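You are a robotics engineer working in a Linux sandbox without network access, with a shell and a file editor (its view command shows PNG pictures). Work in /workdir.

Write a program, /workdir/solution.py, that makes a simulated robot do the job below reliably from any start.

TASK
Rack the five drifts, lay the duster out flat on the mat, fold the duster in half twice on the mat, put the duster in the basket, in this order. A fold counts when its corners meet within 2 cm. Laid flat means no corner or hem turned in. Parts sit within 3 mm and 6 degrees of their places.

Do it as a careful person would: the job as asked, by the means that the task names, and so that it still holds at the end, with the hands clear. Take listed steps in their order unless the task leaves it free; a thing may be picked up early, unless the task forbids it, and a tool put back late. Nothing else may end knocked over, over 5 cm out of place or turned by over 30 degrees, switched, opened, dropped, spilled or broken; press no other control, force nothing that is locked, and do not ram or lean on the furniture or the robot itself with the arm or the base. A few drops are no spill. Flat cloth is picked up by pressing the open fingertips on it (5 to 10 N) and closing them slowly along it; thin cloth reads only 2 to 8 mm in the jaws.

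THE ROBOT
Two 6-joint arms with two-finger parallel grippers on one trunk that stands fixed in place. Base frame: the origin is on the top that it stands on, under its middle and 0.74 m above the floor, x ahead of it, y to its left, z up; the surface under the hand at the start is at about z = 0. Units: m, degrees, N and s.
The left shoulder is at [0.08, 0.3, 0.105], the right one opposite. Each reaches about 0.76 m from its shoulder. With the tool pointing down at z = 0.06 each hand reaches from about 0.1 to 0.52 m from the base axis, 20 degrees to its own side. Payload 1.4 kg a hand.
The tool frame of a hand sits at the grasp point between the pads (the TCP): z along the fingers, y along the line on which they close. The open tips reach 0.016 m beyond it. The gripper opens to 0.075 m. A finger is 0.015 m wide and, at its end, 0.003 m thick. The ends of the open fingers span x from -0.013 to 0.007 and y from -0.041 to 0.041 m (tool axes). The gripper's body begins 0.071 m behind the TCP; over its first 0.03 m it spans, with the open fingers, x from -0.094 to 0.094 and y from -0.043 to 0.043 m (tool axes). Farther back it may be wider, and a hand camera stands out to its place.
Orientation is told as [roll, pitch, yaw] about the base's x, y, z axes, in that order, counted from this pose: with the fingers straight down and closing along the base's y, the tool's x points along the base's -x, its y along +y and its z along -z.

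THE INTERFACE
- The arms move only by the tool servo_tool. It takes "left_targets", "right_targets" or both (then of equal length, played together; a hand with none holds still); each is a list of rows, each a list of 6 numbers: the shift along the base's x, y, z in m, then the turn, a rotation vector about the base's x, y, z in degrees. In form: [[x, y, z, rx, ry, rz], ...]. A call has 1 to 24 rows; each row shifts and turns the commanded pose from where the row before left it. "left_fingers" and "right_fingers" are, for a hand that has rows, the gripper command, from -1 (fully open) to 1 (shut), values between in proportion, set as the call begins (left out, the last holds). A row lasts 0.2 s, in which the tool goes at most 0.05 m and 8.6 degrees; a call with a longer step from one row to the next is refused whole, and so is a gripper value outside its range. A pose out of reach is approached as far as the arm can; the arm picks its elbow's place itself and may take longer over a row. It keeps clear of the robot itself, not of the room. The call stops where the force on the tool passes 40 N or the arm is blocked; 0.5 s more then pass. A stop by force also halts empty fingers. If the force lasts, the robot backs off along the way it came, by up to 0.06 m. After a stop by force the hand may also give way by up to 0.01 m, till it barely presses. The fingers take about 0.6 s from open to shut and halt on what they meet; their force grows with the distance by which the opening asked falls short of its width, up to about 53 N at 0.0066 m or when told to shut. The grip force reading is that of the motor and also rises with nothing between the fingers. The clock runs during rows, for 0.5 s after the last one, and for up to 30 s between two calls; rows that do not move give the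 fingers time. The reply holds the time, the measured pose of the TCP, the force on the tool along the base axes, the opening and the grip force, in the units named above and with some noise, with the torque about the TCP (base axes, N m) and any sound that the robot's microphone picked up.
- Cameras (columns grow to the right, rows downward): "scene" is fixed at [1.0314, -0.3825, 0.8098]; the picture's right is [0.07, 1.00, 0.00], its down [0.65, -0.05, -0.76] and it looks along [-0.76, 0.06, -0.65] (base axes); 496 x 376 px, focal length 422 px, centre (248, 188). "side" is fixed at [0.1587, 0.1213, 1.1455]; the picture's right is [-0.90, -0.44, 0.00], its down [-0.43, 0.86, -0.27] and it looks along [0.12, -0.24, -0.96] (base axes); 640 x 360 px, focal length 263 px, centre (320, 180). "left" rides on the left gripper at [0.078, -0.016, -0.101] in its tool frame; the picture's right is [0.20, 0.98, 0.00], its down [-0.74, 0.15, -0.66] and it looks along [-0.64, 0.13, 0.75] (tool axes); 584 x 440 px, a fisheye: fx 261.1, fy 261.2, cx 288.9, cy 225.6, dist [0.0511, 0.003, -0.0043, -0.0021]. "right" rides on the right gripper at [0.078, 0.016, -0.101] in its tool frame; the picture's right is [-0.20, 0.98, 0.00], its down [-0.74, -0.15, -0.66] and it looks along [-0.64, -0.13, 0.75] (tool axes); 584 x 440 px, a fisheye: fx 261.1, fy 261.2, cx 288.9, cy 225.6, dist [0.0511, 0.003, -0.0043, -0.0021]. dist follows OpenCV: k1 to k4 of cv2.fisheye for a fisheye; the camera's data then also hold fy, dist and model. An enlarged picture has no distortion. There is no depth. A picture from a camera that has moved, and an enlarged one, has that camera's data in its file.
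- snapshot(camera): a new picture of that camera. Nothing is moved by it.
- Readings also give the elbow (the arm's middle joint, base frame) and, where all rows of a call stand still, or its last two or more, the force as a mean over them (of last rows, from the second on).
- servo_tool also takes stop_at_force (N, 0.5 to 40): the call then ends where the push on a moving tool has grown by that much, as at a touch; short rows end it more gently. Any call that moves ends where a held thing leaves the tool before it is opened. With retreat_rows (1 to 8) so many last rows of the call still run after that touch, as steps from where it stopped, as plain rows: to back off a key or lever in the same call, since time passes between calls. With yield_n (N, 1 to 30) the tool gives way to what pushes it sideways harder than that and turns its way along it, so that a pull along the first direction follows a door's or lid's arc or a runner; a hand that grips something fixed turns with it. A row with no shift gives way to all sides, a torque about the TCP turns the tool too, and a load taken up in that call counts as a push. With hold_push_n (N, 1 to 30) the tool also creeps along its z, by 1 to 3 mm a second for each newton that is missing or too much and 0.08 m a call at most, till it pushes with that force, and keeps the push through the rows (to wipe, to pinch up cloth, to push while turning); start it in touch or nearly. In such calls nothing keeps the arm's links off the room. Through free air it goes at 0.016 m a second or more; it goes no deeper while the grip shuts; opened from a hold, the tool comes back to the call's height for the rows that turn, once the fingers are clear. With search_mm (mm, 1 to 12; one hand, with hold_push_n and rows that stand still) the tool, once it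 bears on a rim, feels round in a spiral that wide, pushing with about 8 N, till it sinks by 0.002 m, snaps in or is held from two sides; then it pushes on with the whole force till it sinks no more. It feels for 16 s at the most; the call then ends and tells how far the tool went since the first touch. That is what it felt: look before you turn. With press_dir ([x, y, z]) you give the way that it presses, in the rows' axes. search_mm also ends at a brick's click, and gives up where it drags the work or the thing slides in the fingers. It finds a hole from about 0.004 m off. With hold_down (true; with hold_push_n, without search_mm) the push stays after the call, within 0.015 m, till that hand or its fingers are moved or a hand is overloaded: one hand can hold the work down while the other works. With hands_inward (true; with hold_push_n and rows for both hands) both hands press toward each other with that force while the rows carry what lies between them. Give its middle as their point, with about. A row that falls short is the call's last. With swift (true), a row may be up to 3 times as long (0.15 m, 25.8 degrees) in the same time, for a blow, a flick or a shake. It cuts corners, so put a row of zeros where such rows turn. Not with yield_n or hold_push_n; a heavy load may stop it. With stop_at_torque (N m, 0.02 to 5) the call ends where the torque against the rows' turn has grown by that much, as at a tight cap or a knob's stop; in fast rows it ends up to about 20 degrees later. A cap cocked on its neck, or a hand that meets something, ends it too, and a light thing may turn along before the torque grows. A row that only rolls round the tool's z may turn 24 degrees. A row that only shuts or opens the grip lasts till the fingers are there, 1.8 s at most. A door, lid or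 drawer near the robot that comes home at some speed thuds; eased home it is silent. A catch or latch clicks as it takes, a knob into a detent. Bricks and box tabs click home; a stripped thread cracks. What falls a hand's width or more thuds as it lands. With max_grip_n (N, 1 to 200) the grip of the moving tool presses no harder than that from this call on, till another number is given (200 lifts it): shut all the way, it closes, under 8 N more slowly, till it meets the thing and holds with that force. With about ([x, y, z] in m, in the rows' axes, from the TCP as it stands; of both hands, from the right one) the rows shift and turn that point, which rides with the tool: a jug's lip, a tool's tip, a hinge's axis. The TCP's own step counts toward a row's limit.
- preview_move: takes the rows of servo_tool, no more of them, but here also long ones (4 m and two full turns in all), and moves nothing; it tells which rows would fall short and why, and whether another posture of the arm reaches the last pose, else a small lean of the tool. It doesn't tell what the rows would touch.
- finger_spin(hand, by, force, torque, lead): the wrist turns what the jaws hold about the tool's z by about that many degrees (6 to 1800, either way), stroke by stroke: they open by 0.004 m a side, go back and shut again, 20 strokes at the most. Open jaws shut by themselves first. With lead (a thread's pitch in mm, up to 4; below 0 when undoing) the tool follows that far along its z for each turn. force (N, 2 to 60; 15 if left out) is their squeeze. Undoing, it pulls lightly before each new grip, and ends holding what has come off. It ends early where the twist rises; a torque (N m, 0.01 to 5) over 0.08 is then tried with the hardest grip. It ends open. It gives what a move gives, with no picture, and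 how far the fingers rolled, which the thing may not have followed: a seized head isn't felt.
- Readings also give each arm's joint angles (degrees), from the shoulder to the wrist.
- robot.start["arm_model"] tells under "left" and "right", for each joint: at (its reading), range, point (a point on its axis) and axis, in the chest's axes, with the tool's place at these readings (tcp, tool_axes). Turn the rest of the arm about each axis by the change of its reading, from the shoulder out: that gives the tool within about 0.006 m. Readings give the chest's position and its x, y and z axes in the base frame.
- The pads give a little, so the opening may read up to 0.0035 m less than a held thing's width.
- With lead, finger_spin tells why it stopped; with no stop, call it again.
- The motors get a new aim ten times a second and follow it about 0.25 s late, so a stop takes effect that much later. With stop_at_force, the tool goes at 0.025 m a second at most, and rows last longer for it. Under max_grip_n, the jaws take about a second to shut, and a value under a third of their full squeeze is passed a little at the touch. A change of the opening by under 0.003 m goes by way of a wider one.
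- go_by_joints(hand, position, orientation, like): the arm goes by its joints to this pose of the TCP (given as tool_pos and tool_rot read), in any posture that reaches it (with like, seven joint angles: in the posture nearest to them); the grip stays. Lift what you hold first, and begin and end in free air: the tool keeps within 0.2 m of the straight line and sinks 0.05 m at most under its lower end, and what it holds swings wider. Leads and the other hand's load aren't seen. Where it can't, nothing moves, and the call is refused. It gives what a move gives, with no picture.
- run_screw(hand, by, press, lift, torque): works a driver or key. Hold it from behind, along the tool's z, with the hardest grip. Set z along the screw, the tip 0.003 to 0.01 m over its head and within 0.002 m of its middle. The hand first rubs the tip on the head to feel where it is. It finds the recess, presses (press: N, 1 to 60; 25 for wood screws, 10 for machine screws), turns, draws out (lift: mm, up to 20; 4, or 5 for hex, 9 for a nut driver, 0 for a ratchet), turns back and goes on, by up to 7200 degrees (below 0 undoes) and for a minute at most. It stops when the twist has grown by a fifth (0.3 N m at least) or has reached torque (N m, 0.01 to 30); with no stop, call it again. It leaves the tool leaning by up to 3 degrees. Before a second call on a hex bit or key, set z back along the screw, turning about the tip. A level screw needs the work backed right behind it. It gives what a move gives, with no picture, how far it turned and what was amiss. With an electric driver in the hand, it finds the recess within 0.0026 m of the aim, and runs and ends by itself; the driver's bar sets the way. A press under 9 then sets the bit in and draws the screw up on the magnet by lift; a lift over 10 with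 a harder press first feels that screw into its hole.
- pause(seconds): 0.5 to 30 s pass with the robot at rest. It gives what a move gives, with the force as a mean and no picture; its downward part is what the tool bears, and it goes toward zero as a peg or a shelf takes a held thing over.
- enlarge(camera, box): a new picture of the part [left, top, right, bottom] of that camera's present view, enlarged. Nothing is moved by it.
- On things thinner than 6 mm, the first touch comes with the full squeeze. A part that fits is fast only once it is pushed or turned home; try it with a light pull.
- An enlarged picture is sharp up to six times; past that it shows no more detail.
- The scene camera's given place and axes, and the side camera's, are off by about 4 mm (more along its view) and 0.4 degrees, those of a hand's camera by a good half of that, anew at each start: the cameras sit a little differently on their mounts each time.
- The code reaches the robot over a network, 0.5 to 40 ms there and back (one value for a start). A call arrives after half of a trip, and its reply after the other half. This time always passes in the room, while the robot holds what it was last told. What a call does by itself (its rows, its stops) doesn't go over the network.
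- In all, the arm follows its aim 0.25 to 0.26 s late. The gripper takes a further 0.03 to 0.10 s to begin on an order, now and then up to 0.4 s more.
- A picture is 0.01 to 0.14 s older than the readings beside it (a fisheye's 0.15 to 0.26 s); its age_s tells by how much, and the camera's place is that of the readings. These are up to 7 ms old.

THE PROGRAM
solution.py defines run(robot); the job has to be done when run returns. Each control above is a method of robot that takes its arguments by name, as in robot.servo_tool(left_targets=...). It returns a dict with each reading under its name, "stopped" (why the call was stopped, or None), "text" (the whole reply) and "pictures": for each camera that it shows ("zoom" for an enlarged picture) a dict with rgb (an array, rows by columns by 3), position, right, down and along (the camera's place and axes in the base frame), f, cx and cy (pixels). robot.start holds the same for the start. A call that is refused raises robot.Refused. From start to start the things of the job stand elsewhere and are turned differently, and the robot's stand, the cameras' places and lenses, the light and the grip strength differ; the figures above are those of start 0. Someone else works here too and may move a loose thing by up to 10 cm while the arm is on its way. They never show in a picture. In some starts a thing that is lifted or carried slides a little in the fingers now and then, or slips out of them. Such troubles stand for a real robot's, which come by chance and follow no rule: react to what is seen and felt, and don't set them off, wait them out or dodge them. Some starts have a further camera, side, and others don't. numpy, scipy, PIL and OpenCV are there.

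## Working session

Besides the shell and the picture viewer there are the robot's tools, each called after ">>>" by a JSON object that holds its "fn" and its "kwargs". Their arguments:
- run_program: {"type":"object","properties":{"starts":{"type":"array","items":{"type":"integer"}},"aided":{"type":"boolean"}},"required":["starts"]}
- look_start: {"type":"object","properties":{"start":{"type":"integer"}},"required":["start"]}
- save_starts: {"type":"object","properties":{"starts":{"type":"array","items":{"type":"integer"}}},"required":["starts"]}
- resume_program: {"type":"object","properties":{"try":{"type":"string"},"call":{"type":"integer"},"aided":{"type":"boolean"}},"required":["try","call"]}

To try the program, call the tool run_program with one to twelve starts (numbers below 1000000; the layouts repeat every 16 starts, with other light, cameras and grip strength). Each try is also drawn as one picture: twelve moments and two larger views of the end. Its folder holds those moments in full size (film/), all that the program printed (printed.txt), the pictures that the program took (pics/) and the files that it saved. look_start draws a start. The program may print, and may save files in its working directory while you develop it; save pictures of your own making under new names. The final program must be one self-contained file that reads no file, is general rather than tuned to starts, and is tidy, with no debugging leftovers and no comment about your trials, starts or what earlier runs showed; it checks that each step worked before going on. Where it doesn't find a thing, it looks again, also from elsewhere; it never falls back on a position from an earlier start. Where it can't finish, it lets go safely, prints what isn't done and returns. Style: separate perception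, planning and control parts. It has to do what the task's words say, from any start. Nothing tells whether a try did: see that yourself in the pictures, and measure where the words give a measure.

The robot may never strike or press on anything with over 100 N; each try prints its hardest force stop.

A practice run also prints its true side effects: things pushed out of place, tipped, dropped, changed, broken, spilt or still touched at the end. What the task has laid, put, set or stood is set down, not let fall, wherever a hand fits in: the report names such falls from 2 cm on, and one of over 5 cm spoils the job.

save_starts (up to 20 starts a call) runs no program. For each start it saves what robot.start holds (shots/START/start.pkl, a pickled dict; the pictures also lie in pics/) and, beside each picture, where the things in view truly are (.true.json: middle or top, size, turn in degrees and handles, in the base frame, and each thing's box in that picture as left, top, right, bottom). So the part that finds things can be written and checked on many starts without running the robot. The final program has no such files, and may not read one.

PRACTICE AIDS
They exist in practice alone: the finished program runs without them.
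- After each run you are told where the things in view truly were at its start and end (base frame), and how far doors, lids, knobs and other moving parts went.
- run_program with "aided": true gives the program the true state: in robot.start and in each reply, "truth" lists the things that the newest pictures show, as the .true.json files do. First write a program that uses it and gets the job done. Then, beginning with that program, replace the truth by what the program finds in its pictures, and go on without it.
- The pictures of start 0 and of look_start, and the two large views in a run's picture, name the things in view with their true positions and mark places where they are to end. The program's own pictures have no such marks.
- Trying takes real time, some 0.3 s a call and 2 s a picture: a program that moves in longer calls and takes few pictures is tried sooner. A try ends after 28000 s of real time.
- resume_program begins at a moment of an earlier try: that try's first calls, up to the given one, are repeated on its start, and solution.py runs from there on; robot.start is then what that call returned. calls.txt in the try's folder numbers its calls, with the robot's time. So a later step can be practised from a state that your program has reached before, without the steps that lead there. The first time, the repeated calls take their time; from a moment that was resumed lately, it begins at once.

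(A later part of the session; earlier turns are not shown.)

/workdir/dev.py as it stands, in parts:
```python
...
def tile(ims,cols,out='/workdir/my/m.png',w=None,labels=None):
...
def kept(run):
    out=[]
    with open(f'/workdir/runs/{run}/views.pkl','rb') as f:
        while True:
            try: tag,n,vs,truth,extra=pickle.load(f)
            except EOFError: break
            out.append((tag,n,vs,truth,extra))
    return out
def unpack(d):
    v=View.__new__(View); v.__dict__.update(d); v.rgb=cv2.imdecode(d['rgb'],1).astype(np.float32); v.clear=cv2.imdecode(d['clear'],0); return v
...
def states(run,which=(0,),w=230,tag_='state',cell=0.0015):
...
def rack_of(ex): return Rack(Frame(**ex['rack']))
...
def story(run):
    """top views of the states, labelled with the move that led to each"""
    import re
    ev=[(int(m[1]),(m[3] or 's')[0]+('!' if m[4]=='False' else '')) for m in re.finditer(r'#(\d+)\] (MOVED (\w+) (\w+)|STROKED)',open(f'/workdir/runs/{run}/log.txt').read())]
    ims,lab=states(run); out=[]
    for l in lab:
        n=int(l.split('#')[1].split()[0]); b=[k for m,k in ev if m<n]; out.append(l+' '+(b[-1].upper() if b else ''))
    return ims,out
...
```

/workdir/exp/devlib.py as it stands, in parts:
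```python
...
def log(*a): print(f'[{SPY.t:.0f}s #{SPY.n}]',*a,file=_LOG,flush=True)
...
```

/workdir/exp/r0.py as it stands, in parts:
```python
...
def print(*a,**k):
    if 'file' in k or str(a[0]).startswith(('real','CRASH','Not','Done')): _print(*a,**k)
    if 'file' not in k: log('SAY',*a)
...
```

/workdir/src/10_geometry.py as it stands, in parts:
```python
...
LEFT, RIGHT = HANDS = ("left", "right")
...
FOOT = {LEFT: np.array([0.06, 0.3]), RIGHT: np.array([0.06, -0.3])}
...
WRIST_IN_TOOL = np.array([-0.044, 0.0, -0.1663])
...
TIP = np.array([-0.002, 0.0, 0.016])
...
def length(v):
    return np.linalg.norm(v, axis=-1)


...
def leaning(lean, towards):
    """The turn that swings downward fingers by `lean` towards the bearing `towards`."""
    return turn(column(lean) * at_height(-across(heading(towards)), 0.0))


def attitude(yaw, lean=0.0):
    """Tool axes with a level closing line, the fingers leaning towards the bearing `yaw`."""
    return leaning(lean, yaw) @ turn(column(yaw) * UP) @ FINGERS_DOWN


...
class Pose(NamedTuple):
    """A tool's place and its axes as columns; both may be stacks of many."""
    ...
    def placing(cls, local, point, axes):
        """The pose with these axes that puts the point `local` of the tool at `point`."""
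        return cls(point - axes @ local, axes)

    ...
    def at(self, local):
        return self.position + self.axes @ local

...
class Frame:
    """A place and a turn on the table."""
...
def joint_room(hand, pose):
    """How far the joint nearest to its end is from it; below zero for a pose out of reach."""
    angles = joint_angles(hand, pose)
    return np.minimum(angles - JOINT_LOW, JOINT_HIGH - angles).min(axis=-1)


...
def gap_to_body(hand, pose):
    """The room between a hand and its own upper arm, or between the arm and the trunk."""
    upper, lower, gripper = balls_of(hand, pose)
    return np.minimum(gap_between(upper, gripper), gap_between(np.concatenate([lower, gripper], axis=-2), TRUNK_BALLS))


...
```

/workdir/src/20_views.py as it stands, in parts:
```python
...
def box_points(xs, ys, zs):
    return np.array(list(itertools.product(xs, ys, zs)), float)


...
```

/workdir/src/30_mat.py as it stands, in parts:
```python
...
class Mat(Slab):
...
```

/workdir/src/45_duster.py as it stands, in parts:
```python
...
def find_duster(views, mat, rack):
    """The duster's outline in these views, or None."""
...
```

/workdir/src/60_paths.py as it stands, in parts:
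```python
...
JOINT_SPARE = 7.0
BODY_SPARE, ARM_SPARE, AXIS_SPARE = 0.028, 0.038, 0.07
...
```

```bash
cd /workdir && cat exp/devlib.py exp/r0.py exp/g0.py exp/k0.py exp/m0.py exp/m1.py dev.py seq.py show sub.py
```

```text
# ---------------- development only ----------------
import pickle, time, traceback
real_run=run
np.set_printoptions(suppress=True,linewidth=200,precision=3)
_LOG=open('log.txt','w')
def log(*a): print(f'[{SPY.t:.0f}s #{SPY.n}]',*a,file=_LOG,flush=True)
class Spy:
    def __init__(s,robot):
        global SPY; SPY=s
        s.r=robot; s.Refused=robot.Refused; s.start=dict(robot.start); s.t=0; s.n=0; s.truth={}; s.last={}; s.t0=time.time()
        s.see(s.start)
        if 'left_tool_pos' not in s.start: s.start.update({k:v for k,v in s.pause(seconds=0.5).items() if k!='pictures'})
        s.start['pictures']=dict(s.start.get('pictures') or {}); s.start['pictures'].pop('zoom',None)
        if 'scene' not in s.start['pictures']:
            for c in ('scene','side'): s.start['pictures'].update(s.snapshot(camera=c)['pictures'])
    def see(s,r):
        s.t=r.get('time_s',s.t); s.last.update({k:v for k,v in r.items() if k!='pictures'})
        for t in r.get('truth') or []: s.truth[t['name']]=t
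    def __getattr__(s,name):
        def f(**k):
            r=getattr(s.r,name)(**k); s.n+=1; s.see(r)
            if r.get('stopped'): log('  STOPPED:',r['stopped'])
            for l in r['text'].split('\n'):
                if not l.startswith(('left_','right_','time_s','chest','taken','left joints','right joints','stops so','stopped in')) and 'times;' not in l: log('  txt:',l[:200],*([r.get('left_joint angles'),r.get('right_joint angles')] if 'reach' in l else []))
            return r
        return f
def pack(v):
    d=dict(v.__dict__); d['rgb']=cv2.imencode('.png',v.rgb.astype(np.uint8))[1]; d['clear']=cv2.imencode('.png',v.clear)[1]; return d
def keep(tag,views,**extra):
    with open('views.pkl','ab') as f: pickle.dump((tag,SPY.n,[pack(v) for v in views],dict(SPY.truth),extra),f)
def cloth_truth(tag=''):
    t=SPY.truth.get('duster')
    if t: log(tag,'TRUE',t['own_corners'],t['lies_open'],t['top_z']); return np.array(t['own_corners'])
def show(rig,h,tag=''):
    log(tag,h,rig.pose(h).at(TIP),'w',rig.opening(h),'F',SPY.last.get(h+'_wrist_force'),'g',SPY.last.get(h+'_grasp_force'))
def run(robot):
    try: main(Spy(robot))
    except Exception as e:
        log(traceback.format_exc()); print('CRASH',repr(e)[:200],[(f.name,f.lineno) for f in traceback.extract_tb(e.__traceback__)][-4:])
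    print('real',round(time.time()-SPY.t0),'cpu',round(time.process_time()))
def true_drift(i,rack):
    t=SPY.truth.get(DRIFT_NAMES[i]+' bearing drift')
    if t and 'mat' in SPY.truth: return at_height(rack.frame.to_base(np.array(t['centre'][:2])-SPY.truth['mat']['top'][:2]+[0.005,0.335]),t['centre'][2]),t['tilt']
    return np.full(3,np.nan),None
mm=lambda v:(1000*np.asarray(v)).round(1).tolist()
def after(cls,name):
    old=getattr(cls,name)
    def deco(f):
        def g(s,*a,**k):
            r=old(s,*a,**k); f(s,r,*a,**k); return r
        setattr(cls,name,g)
    return deco
_print=print
def print(*a,**k):
    if 'file' in k or str(a[0]).startswith(('real','CRASH','Not','Done')): _print(*a,**k)
    if 'file' not in k: log('SAY',*a)
@after(Racking,'survey')
def _(s,r): log('SURVEY',s.rack.filled*1,[(i,round(1000*float(np.nan_to_num(length(d.centre-true_drift(i,s.rack)[0])))),round(float(np.degrees(np.arccos(d.axis[2]))))) for i,d in s.drifts.items() if not s.rack.filled[i]])
@after(Racking,'between_fingers')
def _(s,r,d,doubt):
    P=s.rig.pose(RIGHT); t,tl=true_drift(d.index,s.rack); b=(r or d.in_tool(P)).in_base(P)
    log('  FING',d.index,'NONE' if r is None else '','chg',mm(b.foot-d.foot),'err',mm(b.centre-t),'tilt',tl,round(float(np.degrees(np.arccos(min(1,b.axis[2])))),1),'slant',round(slant(b.in_tool(P))),'head',mm(b.in_tool(P).head))
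@after(Rig,'line')
def _(s,r,*a,**k):
    R=globals().get('RK')
    if R and R.held and k.get('speed')==CREEP: log('  DOWN',mm(R.held.in_base(s.pose(RIGHT)).foot-at_height(R.rack.socket(R.held.index),0)),SPY.last['right_wrist_force'])
@after(Racking,'__init__')
def _(s,r,*a): globals()['RK']=s
def setup(robot):
    rig=Rig(robot)
    mat=find_slab(Mat,rig.look_closer('scene',np.array([0.22,-0.25,0]),0.35),Chart.around(np.array([0.22,-0.25]),0.35,0.005)); rig.tie_to(mat)
    rack=Rack(Frame(mat.frame.centre+[-0.005,-0.335],0.0))
    return Dusting(rig,mat,rack)
def racked(robot):
    rig=Rig(robot); rack=search_for(rig,Rack,np.array([0.24,-0.6]),0.24,(-88,-40,-65))
    try:
        if not globals().get('SKIP'): Racking(rig,rack).run()
    except GiveUp as e: print('Not racked',e)
    log('RACKED')
    return Dusting(rig,search_for(rig,Mat,np.array([0.22,-0.25]),0.35,(-47,0,30)),rack)
def corner_tips(o):
    """near-right, far-right, far-left, near-left"""
    return [max(o.tips,key=lambda t:t.point@d) for d in ([-1,-1],[1,-1],[1,1],[-1,1])]
def peek(D,tag='peek'): keep(tag,[D.rig.look_closer('scene',at_height(D.mat.frame.centre+[0.08,0],0.05),0.27)],mat=D.mat.frame.__dict__); cloth_truth(tag)
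@after(Rig,"hold")
def _(s,r,hands,*a,**k):
    if 'hold_push_n' in k and k.get('opening') is None: log('  press',{h:(mm(s.pose(h).at(TIP)),SPY.last[h+'_wrist_force'][2]) for h in hands})
def open_out(D,most=9):
    last,held=None,np.full(2,np.inf)
    for _ in range(most):
        o=D.survey(); move=None
        if last=='edge' and o.area>0.5: return o
        if o.area>0.62 or last=='diagonal': move=laying_by_edge(o,D.mat)
        if not move and last!='diagonal': move=laying_by_diagonal(o,D.mat)
        move=move or drawing_out(tip_to_draw(o,held,D.random),D.mat)
        if D.carry_out(move,o): last,held=move.kind,D.rig.pose(RIGHT).at(TIP)[:2]
def drag_back(D,o):
    c=corner_tips(o); goal=flat_place(D.mat).corners([DUSTER_SIDE-0.05]*2)
    D.stroke({RIGHT:c[0].point+0.035*c[0].inward,LEFT:c[3].point+0.035*c[3].inward},{RIGHT:goal[0],LEFT:goal[3]})
    log('STROKED',{h:mm(D.rig.pose(h).at(TIP)[:2]-goal[i]) for h,i in ((RIGHT,0),(LEFT,3))})
def ex(s): return dict(mat=s.mat.frame.__dict__,rack=s.rack.frame.__dict__)
def spread():
    t=SPY.truth.get('duster')
    if not t: return ''
    c=np.array(t['own_corners']); return ' '.join(f'{i}{j}:{1000*length(c[i]-c[j]):.0f}' for i,j in itertools.combinations(range(4),2) if length(c[i]-c[j])<0.1)+f' open {t["lies_open"]}'
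PHASE=['state']
def before(cls,name):
    old=getattr(cls,name)
    def deco(f):
        def g(s,*a,**k):
            f(s,*a,**k); return old(s,*a,**k)
        setattr(cls,name,g)
    return deco
for _n in ('flatten','fold','fold_again','stow'):
    @before(Dusting,_n)
    def _(s,*a,_n=_n): PHASE[0]='state' if _n=='flatten' else _n; log('PHASE',_n,spread())
@after(Dusting,'stow')
def _(s,r,*a): log('PHASE done',spread())
@after(Dusting,'glance')
def _(s,r,*a):
    cloth_truth('STATE'); keep(PHASE[0],s.views,**ex(s))
    if r: log('  area',round(r.area,2),mm(r.sides()),spread(),*([[(mm(t.point),round(float(t.cover),2)) for t in r.tips]] if PHASE[0]=='state' else []))
@after(Dusting,'next_move')
def _(s,move,*a): log('MOVED',move.kind,True,{h:(mm(g.spot),round(g.yaw),round(float(np.degrees(np.arccos(min(1,-g.pose.axes[2,2]))))),round(float(g.opening),3),round(g.cost)) for h,g in move.grips.items()})
@after(Dusting,'shut_on_cloth')
def _(s,r,hands): log('  shut',{h:(s.rig.opening(h),SPY.last[h+'_grasp_force']) for h in hands})
@before(Dusting,'shut_on_cloth')
def _(s,hands):
    if PHASE[0]!='state':
        for h in hands: keep('tip',[s.rig.look_closer(h,s.rig.pose(h).at(TIP),0.06)],**ex(s))
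@before(Dusting,'gather')
def _(s,neck,back): log('GATHER',mm(neck.centre))
MOST_ATTEMPTS,MOST_MOVES=1,11
_sp=is_spread
def is_spread(o): log('SPREAD',_sp(o)); return False
_carry=Dusting.carry
def carry(s,*st):
    for i,x in enumerate(st):
        _carry(s,x)
        if KIND[0]=='edge':
            if i==0: keep('hang',[s.rig.look_closer('scene',at_height(flat_place(s.mat)+[0.25,0.03],0.2),0.22)],**ex(s))
Dusting.carry=carry
KIND=[None]
@after(Dusting,'next_move')
def _(s,move,*a): KIND[0]=move.kind
@after(Dusting,'release')
def _(s,r,hands):
    if KIND[0]=='edge':
        for h in hands: keep('tip',[s.rig.look_closer(h,at_height(s.rig.pose(h).at(TIP),0.01),0.07)],**ex(s))
def main(robot):
    D=racked(robot)
    try: D.run(); print('Done')
    except GiveUp as e: print('Not done',e)
def main(robot): real_run(robot)
"""offline helpers"""
import glob,pickle,sys,json,time
for _f in sorted(glob.glob('/workdir/src/*.py')): exec(compile(open(_f).read(),_f,'exec'))
np.set_printoptions(suppress=True,linewidth=200,precision=4)
def shots(run):
    out=[]
    with open(f'/workdir/runs/{run}/shots.pkl','rb') as f:
        while True:
            try: tag,cam,pic,st=pickle.load(f)
            except EOFError: break
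            pic['rgb']=cv2.imdecode(pic['rgb'],1); out.append((tag,cam,pic,st))
    return out
def pose_of(st,h): return Pose(np.array(st[h+'_tool_pos']),Rotation.from_euler('xyz',st[h+'_tool_rot'],degrees=True).as_matrix()@FINGERS_DOWN)
def view_of(pic,st):
    v=View(pic)
    for h in HANDS: v.hide(arm_parts(h,pose_of(st,h),st[h+"_grip_width"],False))
    return v
def tile(ims,cols,out='/workdir/my/m.png',w=None,labels=None):
    ims=[np.ascontiguousarray(np.clip(i,0,255).astype(np.uint8)) for i in ims]
    ims=[np.dstack([i]*3) if i.ndim==2 else i for i in ims]
    if w: ims=[cv2.resize(i,(w,i.shape[0]*w//i.shape[1]),interpolation=cv2.INTER_AREA) for i in ims]
    if labels:
        for i,l in zip(ims,labels): cv2.putText(i,str(l),(2,11),0,0.4,(0,0,0),2); cv2.putText(i,str(l),(2,11),0,0.4,(255,255,255),1)
    H=max(i.shape[0] for i in ims);W=max(i.shape[1] for i in ims)
    ims=[np.pad(i,((0,H-i.shape[0]),(0,W-i.shape[1]),(0,0))) for i in ims]
    while len(ims)%cols: ims.append(ims[0]*0)
    cv2.imwrite(out,np.vstack([np.hstack(ims[i:i+cols]) for i in range(0,len(ims),cols)])[:,:,::-1])
def true(st,name): return next(t for t in st['truth'] if t['name'].startswith(name))
def kept(run):
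    out=[]
    with open(f'/workdir/runs/{run}/views.pkl','rb') as f:
        while True:
            try: tag,n,vs,truth,extra=pickle.load(f)
            except EOFError: break
            out.append((tag,n,vs,truth,extra))
    return out
def unpack(d):
    v=View.__new__(View); v.__dict__.update(d); v.rgb=cv2.imdecode(d['rgb'],1).astype(np.float32); v.clear=cv2.imdecode(d['clear'],0); return v
def top(v,chart,z=0.004):
    rgb,sh=v.look_up(at_height(chart.places(),z)); return rgb*(0.45+0.55*sh[...,None])
def states(run,which=(0,),w=230,tag_='state',cell=0.0015):
    ims=[];lab=[]
    for tag,n,vs,truth,ex in kept(run):
        if tag!=tag_: continue
        c=ex['mat']['centre']; ch=Chart(c-[0.17,0.27],c+[0.28,0.3],cell)
        for k in which:
            im=np.ascontiguousarray(top(unpack(vs[k]),ch))
            for i,p in enumerate(truth.get('duster',{}).get('own_corners',[])): cv2.putText(im,str(i),tuple((ch.pixel(p)+[-6,6]).astype(int).tolist()),0,0.6,(0,160,255),2)
            ims.append(im); lab.append(f'{run[9:]} #{n} {truth.get("duster",{}).get("lies_open","")}')
    return ims,lab
def pic(path):
    d=json.load(open(path[:-4]+'.json')); d['rgb']=cv2.imread(path)[:,:,::-1]; return View(d)
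NAMES=['red','purple','blue','green','orange']
def rack_of(ex): return Rack(Frame(**ex['rack']))
def true_drifts(tr,rack):
    r0=np.array(tr['mat']['top'][:2])+[-0.005,-0.335]
    return [(Drift(i,at_height(rack.frame.to_base(np.array(tr[n+' bearing drift']['centre'][:2])-r0),tr[n+' bearing drift']['centre'][2]),UP),tr[n+' bearing drift']['tilt']) for i,n in enumerate(NAMES)]
def raws(run,k=0,tag_='state'):
    R=[(unpack(vs[k]).rgb,f'{run[9:]} #{n} {tr.get("duster",{}).get("lies_open","")}') for tag,n,vs,tr,ex in kept(run) if tag==tag_ and len(vs)>k]
    return [r[0] for r in R],[r[1] for r in R]
def state(run,n0):
    for tag,n,vs,tr,ex in kept(run):
        if n==n0 and tag=='state':
            mat=Mat(Frame(**ex['mat'])); views=[unpack(v) for v in vs]
            return find_duster(views,mat,rack_of(ex)),mat,views,tr
def replay(move,mat,verbose=True):
    now={h:lookout(h,mat) for h in HANDS}; now.update({h:g.pose.moved(0.03*UP) for h,g in move.grips.items()})
    for stations in move.stretches:
        paths={h:straight(h,now[h],*(s[h] for s in stations),count=2+6//len(stations)) for h in stations[0]}
        paths=steered(paths,now)
        for i in range(len(paths[RIGHT])):
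            now={**now,**{h:p[i] for h,p in paths.items()}}
            if verbose: print(' '.join(f'{h[0]} {now[h].at(TIP).round(2)} {joint_angles(h,now[h]).round().astype(int)} b{gap_to_body(h,now[h]):.3f}' for h in paths),f'gap {gap_between_arms(now):.3f}')
        if verbose: print()
def story(run):
    """top views of the states, labelled with the move that led to each"""
    import re
    ev=[(int(m[1]),(m[3] or 's')[0]+('!' if m[4]=='False' else '')) for m in re.finditer(r'#(\d+)\] (MOVED (\w+) (\w+)|STROKED)',open(f'/workdir/runs/{run}/log.txt').read())]
    ims,lab=states(run); out=[]
    for l in lab:
        n=int(l.split('#')[1].split()[0]); b=[k for m,k in ev if m<n]; out.append(l+' '+(b[-1].upper() if b else ''))
    return ims,out
def film(run,cols=4,w=420,k=0):
    R=[(unpack(vs[min(k,len(vs)-1)]).rgb,f'{run[9:]} #{n} {tag}') for tag,n,vs,tr,ex in kept(run)]
    tile([r[0] for r in R],cols,w=w,labels=[r[1] for r in R])
import re,glob,sys
for r in sorted(glob.glob(f'/workdir/runs/{sys.argv[1]}_*')):
    out=[]
    for l in open(r+'/log.txt'):
        if m:=re.search(r'MOVED (\w+)',l): out.append({'tip':'K','diagonal':'D','edge':'E','rim':'R'}.get(m[1],m[1]))
        elif m:=re.search(r'area .* open ([\d.]+)',l): out.append(str(round(100*float(m[1]))))
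        elif m:=re.search(r'SAY The duster: (.*)\.',l): out.append('<'+m[1][:22]+'>')
        elif 'SPREAD True' in l: out.append('*')
        elif m:=re.search(r'PHASE (\w+)',l): out.append('['+m[1]+']')
        elif m:=re.search(r'\[(\d+)s.*RACKED',l): out.append('t'+m[1])
    print(r[-7:],' '.join(out))
#!/bin/bash
cd /workdir; r=$(ls runs | tail -1); echo $r; cut -c1-170 runs/$r/log.txt | grep -v -e "'name'" -e " press " -e "SAY real"; python3 - <<F
from dev import *
film('$r',cols=${1:-4},w=${2:-380})
F
def sub(f,a,b):
    s=open(f).read(); assert s.count(a)==1,(f,s.count(a),a); open(f,'w').write(s.replace(a,b))
def cut(f,a,b,new=''):
    """replace from marker a up to (not including) marker b; b=None -> end of file"""
    s=open(f).read(); i=s.index(a); j=len(s) if b is None else s.index(b,i); open(f,'w').write(s[:i]+new+s[j:])
```

```bash
cd /workdir && python3 seq.py 036 && python3 - <<'F'
from dev import *
ims=[];lab=[]
for r in sorted(glob.glob('runs/036_*')):
    a,b=story(r[5:])
    for i,l in zip(a,b):
        if l[-1] in 'ER': ims.append(i); lab.append(l)
print(len(ims))
tile(ims[:60],10,w=190,labels=lab[:60])
F
```

```text
start72 t118 [flatten] 20 K 50 D 51 K 38 K 44 D 45 E 67 R 36 76 R 24 <its near hem is out of> 24 K 50 D 45 E 73 R <it slipped out of the > 18 K
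start73 t150 [flatten] 20 K 24 K 37 D 50 E 67 R 55 86 R 56 88 R <the way was blocked> 88 R <the hand did not get d> 88 K <the fingers missed it> 88 K 46 D 46 K 41 D
start74 t123 [flatten] 23 K 41 K 38 D 47 E 68 K 42 D 49 E 81 R <the move was cut short> 40 K 50 D 45 E 82 R 61 99 R 62
start75 t116 [flatten] 21 K 35 K 46 D 46 E 45 K 36 D 51 E 69 R 58 86 R 43 82 K 37 D 49 E 70 R 64
start76 t141 [flatten] 18 K 27 K 36 K 40 D 48 E 70 R 33 63 D 43 K 36 D 42 K 34 D 41 K 31 D
start77 t295 [flatten] 21 K 33 K 39 D 27 K 44 D 50 E 76 R 49 92 E 80 R 64 97 R 55 89 R
start78 t118 [flatten] 19 K 36 D 44 E
start79 t276 [flatten] 20 K 20 K 20 K 20 D 20 E 20 K 20 D 20 E 20 K 20 K 20 K 20 K 20 D
start80 t130 [flatten] 20 K 29 K 44 D 33 K <the way was blocked> 33 K 39 D 47 E 42 K 41 D 49 K 51 D 50 K 46 D
start81 t165 [flatten] 23 K 36 K 35 D 48 E 85 R 55 92 E 84 R 54 76 R 53 98 R 62 94 R
start82 t228 [flatten] 20 K 41 K 54 D 53 E 73 R 48 83 R 39 73 R
start83 t249 [flatten] 19 K 31 K 34 D 49 K 46 D 45 E 42 K 45 D 46 E 44 K 43 D 47 E 69 K
73
```

View /workdir/my/m.png

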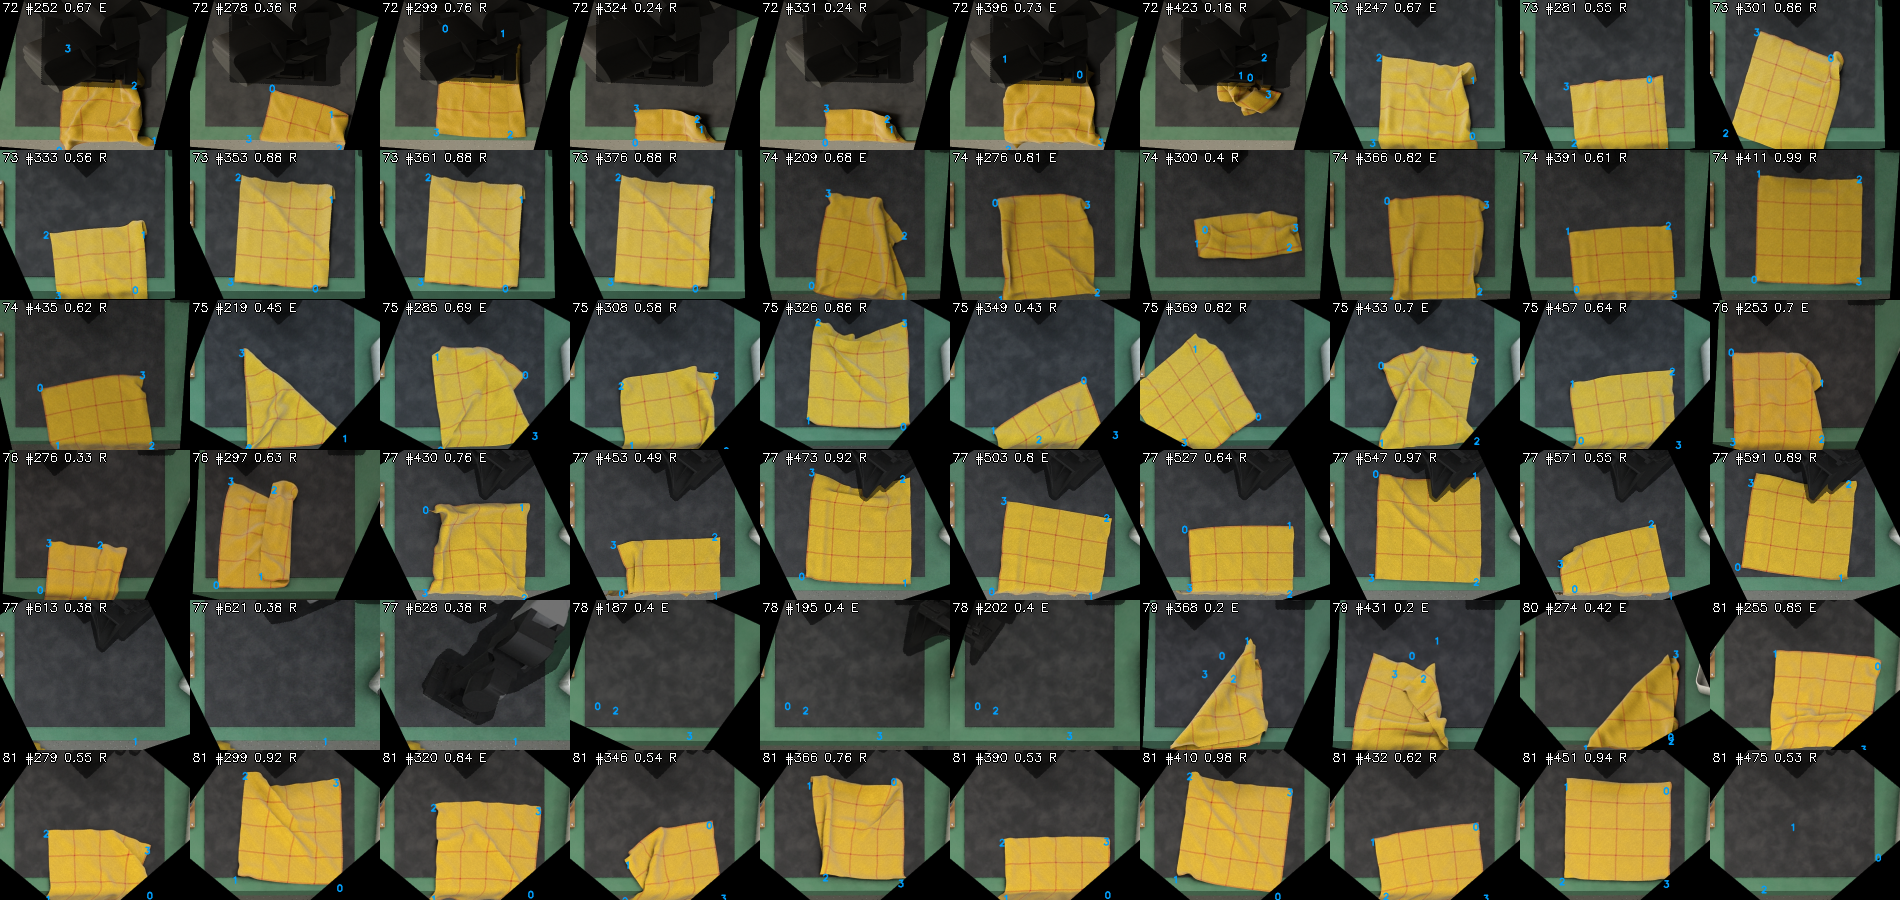

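```bash
cd /workdir && python3 - <<'F'
import re,glob,collections
S=collections.defaultdict(list)
for r in sorted(glob.glob('runs/03[67]_*')):
    cur=None
    for l in open(r+'/log.txt'):
        if m:=re.search(r'MOVED (\w+) True (.*)',l): cur=(m[1],eval(m[2]))
        elif (m:=re.search(r'  shut (.*)',l)) and cur:
            for h,(w,g) in eval(m[1]).items():
                sp,yaw,lean,op,c=cur[1][h]; S[h,lean].append((w>0.0004,cur[0],sp))
            cur=None
for k in sorted(S): print(k,sum(x[0] for x in S[k]),len(S[k]),[x[1:] for x in S[k] if not x[0]])
F
grep -h "SAY" runs/036_*/log.txt | sed 's/.*SAY//' | sort | uniq -c | sort -rn | head -20; grep -h "STOPPED\|txt:" runs/03[67]_*/log.txt | cut -c1-260 | sed 's/^\[[^]]*\]//' | awk '{$1=$1};1' | cut -c1-90 | sed 's/[0-9.]\+/N/g' | sort | uniq -c | sort -rn | head -20
```

```text
('left', 0) 34 34 []
('left', 5) 22 22 []
('left', 10) 24 24 []
('left', 15) 5 6 [('rim', [285.7, -141.3])]
('left', 20) 6 7 [('edge', [411.2, -113.4])]
('left', 25) 4 5 [('edge', [383.6, -140.5])]
('left', 30) 7 8 [('edge', [426.8, -138.9])]
('left', 35) 8 8 []
('left', 40) 7 9 [('edge', [423.4, -140.6]), ('edge', [438.2, -181.4])]
('right', 0) 159 162 [('edge', [333.9, -258.3]), ('tip', [424.0, -405.0]), ('tip', [301.9, -427.0])]
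('right', 5) 20 20 []
('right', 10) 18 19 [('rim', [164.5, -397.8])]
('right', 15) 5 5 []
('right', 20) 11 11 []
('right', 25) 2 2 []
      8  Not done the duster would not lie flat
      4  Not done the duster was not found
      3  The green drift: it did not get to the rack.
      2  The green drift: it would not go into its tube.
      2  The duster: the way was blocked.
      1  real 995 cpu 45
      1  real 979 cpu 49
      1  real 874 cpu 36
      1  real 802 cpu 43
      1  real 355 cpu 20
      1  real 1196 cpu 52
      1  real 1126 cpu 48
      1  real 1079 cpu 47
      1  real 1061 cpu 44
      1  real 1021 cpu 47
      1  real 1013 cpu 41
      1  real 1011 cpu 45
      1  The red drift: it would not go into its tube.
      1  The orange drift: it would not go into its tube.
      1  The orange drift: it did not get to the rack.
     15 txt: right hand out of reach, approached as far as the arm can: row N (row N: the arm woul
      9 txt: right hand out of reach, approached as far as the arm can: row N (row N: the arm wo
      7 STOPPED: stopped in row N (right hand): the held thing left the tool; the commanded pose i
      4 txt: right hand out of reach, approached as far as the arm can: row N (row N: joint N at
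      4 STOPPED: stopped in row N (right hand): the force on the tool passed its limit at N N (th
      3 txt: right hand out of reach, approached as far as the arm can: row N (row N: joint N at i
      2 txt: the left forearm leant on something, up to N N
      2 txt: right hand out of reach, approached as far as the arm can: row N (row N: the arm can'
      2 txt: left hand out of reach, approached as far as the arm can: row N (row N: the arm is st
      2 txt: left hand out of reach, approached as far as the arm can: row N (row N: the arm is 
      1 txt: left hand out of reach, approached as far as the arm can: row N (row N: the arm can't
      1 txt: left hand out of reach, approached as far as the arm can: row N (row N: joint N at 
      1 STOPPED: stopped in row N (right hand): the force on the tool passed its limit at N N (t
      1 STOPPED: stopped in row N (right hand): the arm was blocked; the commanded pose is now th
      1 STOPPED: stopped in row N (left hand): the force on the tool passed its limit at N N (th
      1 STOPPED: stopped in row N (left hand): the arm was blocked (forearm on something outside)
```

```bash
cd /workdir && python3 - <<'F'
from dev import *
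for hand,y in ((RIGHT,-0.395),(RIGHT,-0.37),(RIGHT,-0.42),(LEFT,-0.135)):
  for z in (0.29,0.26,0.2):
    row=[]
    for x in (0.17,0.19,0.21,0.23,0.25):
        f,s,t=box_points(range(-10,71,5),range(-40,71,5),range(-30,31,10)).T
        o=Pose.placing(TIP,np.array([x,y,z]),leaning(f,0*f)@attitude(-90+t,s))
        h=np.maximum(JOINT_SPARE-joint_room(hand,o),0)+400*np.maximum(0.036-gap_to_body(hand,o),0)+200*np.maximum(AXIS_SPARE-length(o.at(WRIST_IN_TOOL)[...,:2]-FOOT[hand]),0)
        c=30*h+np.abs(f)+0.7*np.abs(s)+2*np.abs(t); b=c.argmin()
        row.append(f'x{x} f{f[b]:.0f} s{s[b]:.0f} t{t[b]:.0f} h{h[b]:.0f}')
    print(hand,y,z,' | '.join(row))
F
grep -h "out of reach\|STOPPED\|leant" runs/036_*/log.txt | cut -c1-330 | head -30
```

```text
right -0.395 0.29 x0.17 f15 s40 t30 h7 | x0.19 f25 s30 t30 h3 | x0.21 f35 s25 t10 h0 | x0.23 f35 s25 t0 h0 | x0.25 f35 s20 t0 h0
right -0.395 0.26 x0.17 f20 s30 t20 h5 | x0.19 f25 s25 t20 h0 | x0.21 f30 s25 t0 h0 | x0.23 f30 s20 t0 h0 | x0.25 f30 s15 t0 h0
right -0.395 0.2 x0.17 f20 s25 t0 h0 | x0.19 f20 s20 t0 h0 | x0.21 f20 s15 t0 h0 | x0.23 f20 s10 t0 h0 | x0.25 f20 s5 t0 h0
right -0.37 0.29 x0.17 f30 s35 t20 h14 | x0.19 f25 s30 t30 h8 | x0.21 f30 s25 t20 h3 | x0.23 f45 s15 t0 h0 | x0.25 f40 s15 t0 h0
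right -0.37 0.26 x0.17 f20 s30 t30 h10 | x0.19 f25 s25 t30 h4 | x0.21 f30 s20 t20 h0 | x0.23 f35 s15 t0 h0 | x0.25 f35 s10 t0 h0
right -0.37 0.2 x0.17 f10 s25 t30 h2 | x0.19 f25 s20 t0 h0 | x0.21 f25 s15 t0 h0 | x0.23 f25 s5 t0 h0 | x0.25 f20 s5 t0 h0
right -0.42 0.29 x0.17 f10 s40 t30 h2 | x0.19 f35 s30 t0 h0 | x0.21 f30 s30 t0 h0 | x0.23 f30 s30 t0 h0 | x0.25 f30 s25 t0 h0
right -0.42 0.26 x0.17 f30 s30 t0 h0 | x0.19 f25 s30 t0 h0 | x0.21 f25 s30 t0 h0 | x0.23 f25 s25 t0 h0 | x0.25 f25 s20 t0 h0
right -0.42 0.2 x0.17 f10 s30 t0 h0 | x0.19 f15 s20 t0 h0 | x0.21 f15 s15 t0 h0 | x0.23 f15 s15 t0 h0 | x0.25 f15 s10 t0 h0
left -0.135 0.29 x0.17 f0 s45 t0 h0 | x0.19 f0 s45 t0 h0 | x0.21 f0 s45 t0 h0 | x0.23 f0 s50 t0 h0 | x0.25 f0 s50 t0 h0
left -0.135 0.26 x0.17 f0 s40 t0 h0 | x0.19 f0 s40 t0 h0 | x0.21 f0 s40 t0 h0 | x0.23 f0 s40 t0 h0 | x0.25 f0 s45 t0 h0
left -0.135 0.2 x0.17 f0 s25 t0 h0 | x0.19 f0 s30 t0 h0 | x0.21 f0 s30 t0 h0 | x0.23 f0 s30 t0 h0 | x0.25 f0 s35 t0 h0
[281s #230]   STOPPED: stopped in row 4 (right hand): the held thing left the tool; the commanded pose is now the measured one
[430s #314]   STOPPED: stopped in row 4 (right hand): the held thing left the tool; the commanded pose is now the measured one
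[502s #356]   txt: right hand out of reach, approached as far as the arm can: row 13 (row 13: the arm would meet the robot's body; short by 0.003 m and 1.0 degrees) [75.8, 54.0, 0.0, 36.2, 80.7, 91.6, 9.2] [-76.5, -9.7, 0.0, 132.4, 72.3, 79.0, 32.0]
[512s #368]   txt: right hand out of reach, approached as far as the arm can: row 2 (row 2: the arm would meet the robot's body; short by 0.013 m and 2.0 degrees) [75.6, 56.2, 0.0, 36.6, 80.6, 91.8, 9.2] [-76.1, -8.4, 0.0, 133.0, 70.9, 79.0, 32.3]
[515s #370]   txt: right hand out of reach, approached as far as the arm can: row 2 (row 2: the arm would meet the robot's body; short by 0.006 m and 0.0 degrees) [75.6, 56.2, 0.0, 41.1, 76.7, 92.0, 9.7] [-76.4, -7.4, 0.0, 137.2, 64.6, 79.2, 32.5]
[516s #371]   txt: right hand out of reach, approached as far as the arm can: row 4 (row 4: the arm would meet the robot's body; short by 0.005 m and 1.0 degrees) [75.6, 55.5, 0.0, 45.4, 73.0, 92.0, 9.7] [-75.3, -4.1, 0.0, 136.9, 63.5, 79.8, 32.6]
[406s #290]   txt: right hand out of reach, approached as far as the arm can: row 10 (row 10: joint 4 at its end (1 is at the shoulder); short by 0.008 m and 3.0 degrees) [70.7, 13.9, 0.0, 63.2, 50.6, 89.0, 5.9] [-87.6, -42.3, 0.0, 102.1, 89.0, 59.0, 37.1]
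[71s #70]   txt: right hand out of reach, approached as far as the arm can: row 1 (row 1: the arm can't take that pose from this posture; short by 0.0 m and 3.0 degrees) [0.6, 24.8, 0.0, 76.0, 79.4, 88.9, 0.9] [-65.1, 45.0, 0.0, 58.3, 76.3, 88.9, -2.7]
[72s #71]   txt: right hand out of reach, approached as far as the arm can: row 3 (row 3: joint 4 at its end (1 is at the shoulder); short by 0.012 m and 0.0 degrees) [0.6, 24.8, 0.0, 76.0, 79.4, 88.9, 0.9] [-65.0, 48.1, 0.0, 46.6, 86.7, 88.9, -2.5]
[518s #360]   STOPPED: stopped in row 24 (right hand): the arm was blocked; the commanded pose is now the measured one
[196s #192]   STOPPED: stopped in row 8 (right hand): the force on the tool passed its limit at 40 N (the readings are from after the stop); the commanded pose is now the measured one
[17s #14]   STOPPED: stopped in row 9 (right hand): the held thing left the tool; the commanded pose is now the measured one
[54s #51]   STOPPED: stopped in row 8 (right hand): the held thing left the tool; the commanded pose is now the measured one
[72s #67]   STOPPED: stopped in row 9 (right hand): the held thing left the tool; the commanded pose is now the measured one
[188s #175]   STOPPED: stopped in row 9 (right hand): the held thing left the tool; the commanded pose is now the measured one
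[261s #201]   txt: right hand out of reach, approached as far as the arm can: row 1 (row 1: the arm would meet the other arm; short by 0.005 m and 3.0 degrees) [41.1, -4.6, 0.0, 72.7, 66.4, 54.7, 56.9] [51.5, -1.8, 0.0, 103.0, 75.5, 90.4, 8.0]
[587s #407]   txt: left hand out of reach, approached as far as the arm can: row 1 (row 1: the arm can't take that pose from this posture; short by 0.0 m and 3.0 degrees) [39.9, 60.9, 0.0, 42.0, 35.2, 86.3, 26.1] [-3.2, 46.2, 0.0, 60.1, 64.0, 91.1, -62.5]
[335s #300]   txt: right hand out of reach, approached as far as the arm can: row 1 (row 1: the arm can't take that pose from this posture; short by 0.0 m and 3.0 degrees) [42.0, -4.4, 0.0, 74.0, 64.2, 56.0, 56.2] [33.4, -1.5, 0.0, 130.0, 54.3, 94.2, 88.4]
```

```bash
cd /workdir && cat > /tmp/cache_states.py <<'F'
from dev import *
import re
out=[]
for r in sorted(glob.glob('runs/03[67]_*')):
    for tag,n,vs,tr,ex in kept(r[5:]):
        if tag!='state': continue
        mat=Mat(Frame(**ex['mat'])); views=[unpack(v) for v in vs]
        o=find_duster(views,mat,rack_of(ex))
        if o is None: continue
        b=tr.get('basket')
        out.append((r[5:],n,o.chart,np.packbits(o.mask),o.mask.shape,ex,tr.get('duster'),b))
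pickle.dump(out,open('/tmp/states.pkl','wb')); print(len(out)); print(out[0][6],out[0][7])
F
time python3 - < /tmp/cache_states.py; sed -n 1,60p src/30_mat.py; grep -n "class Basket" -A14 src/*.py
```

```text
253
{'name': 'duster', 'centre': [0.234, -0.252, 0.028], 'corners': [[0.139, -0.246, 0.004], [0.207, -0.348, 0.03], [0.314, -0.307, 0.004], [0.263, -0.166, 0.008]], 'top_z': 0.086, 'own_corners': [[0.201, -0.309, 0.004], [0.139, -0.246, 0.004], [0.286, -0.221, 0.004], [0.314, -0.307, 0.004]], 'lies_open': 0.2} {'name': 'basket', 'centre': [0.259, 0.119, 0.02], 'size': [0.23, 0.23, 0.04], 'yaw': 99.0, 'tilt': 0, 'foot_top_z': [0.0, 0.04]}


# ======================================================================================
# Perception: the basket, and the mat and the rack, to whose edges all pictures are tied
# ======================================================================================

MAT_TOP = 0.003
DRIFT_WIDTHS = np.array([0.016, 0.019, 0.022, 0.026, 0.03])
FINE_SEARCH = 0.004
TABLE_COLOUR = np.array([96.0, 138.0, 108.0])


def is_table(rgb):
    return greenness(rgb) > 0.1


def is_grey(rgb):
    return (np.abs(greenness(rgb)) < 0.07) & (np.abs(yellowness(rgb)) < 0.16)


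def is_wood(rgb):
    return (greenness(rgb) < -0.05) & (yellowness(rgb) > 0.18)


def is_white(rgb):
    return is_grey(rgb) & (rgb[..., 1] > 115)


class Slab:
    """A low rectangular thing on the table. Each kind has its size, top and colour."""

    def __init__(self, frame):
        self.frame = frame

    def beyond(self, points):
        """How far these points lie outside; below zero for points on the slab."""
        return (np.abs(self.frame.to_local(points)) - self.size / 2).max(axis=-1)

    def edge_marks(self, view, search):
        """Finds the edge within `search` of where it is expected: pixels, points on it, outward normals."""
        points, normals = rectangle_rim(self.frame, self.size)
        points = at_height(points, np.where(dot(view.position[:2] - points, normals) > 0, 0.0, self.top))
        offsets = np.arange(-search - 0.004, search + 0.004, 0.0005)
        outward = at_height(normals, 0.0)
        rgb, shown = view.look_up(points[:, None] + column(offsets) * outward[:, None])
        fits = np.roll(self.has_colour(rgb) & shown, 8, axis=1) & np.roll(is_table(rgb) & shown, -8, axis=1)
        fits[:, :8] = fits[:, -8:] = False
        rise = ndimage.gaussian_filter1d(rgb[..., 1] - rgb[..., 0], 2.0, axis=1, order=1)
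        offset, strength = peak_offsets(np.where(fits, rise, 0.0), offsets)
        good = strength > 0.6
        return view.project(points + column(offset) * outward)[good], points[good], normals[good]

    def fit_to(self, view, search):
        """Moves the frame onto the edges that the picture shows. Returns how many marks then agree."""
        for reach in (search, search / 2, FINE_SEARCH, FINE_SEARCH):
            pixels, points, normals = self.edge_marks(view, reach)
            if len(pixels) < 10:
                return 0
            gaps = edge_gaps(view.position, view.rays(pixels), points, normals)
            slopes = np.column_stack([normals, dot(across(points[:, :2] - self.frame.centre), normals), np.ones(len(gaps))])
src/30_mat.py:76:class Basket(Slab):
src/30_mat.py-77-    size, top = np.array([0.23, 0.23]), 0.04
src/30_mat.py-78-    has_colour = staticmethod(is_white)
src/30_mat.py-79-
src/30_mat.py-80-
src/30_mat.py-81-class Rack(Slab):
src/30_mat.py-82-    """A wooden plate with a tube for each drift."""
src/30_mat.py-83-    size, top, period = np.array([0.136, 0.156]), 0.0078, 360
src/30_mat.py-84-    has_colour = staticmethod(is_wood)
src/30_mat.py-85-    SOCKETS = np.array([[0.012, -0.048], [0.012, 0.0], [0.012, 0.048], [-0.04, -0.028], [-0.04, 0.028]])
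src/30_mat.py-86-    BORES = DRIFT_WIDTHS / 2 + 0.0003
src/30_mat.py-87-    BORE_TOP, LIP, WALL = 0.024, 0.026, 0.005
src/30_mat.py-88-
src/30_mat.py-89-    def __init__(self, frame):
src/30_mat.py-90-        super().__init__(frame)
real	1m57.889s
user	1m54.053s
sys	0m11.073s
```

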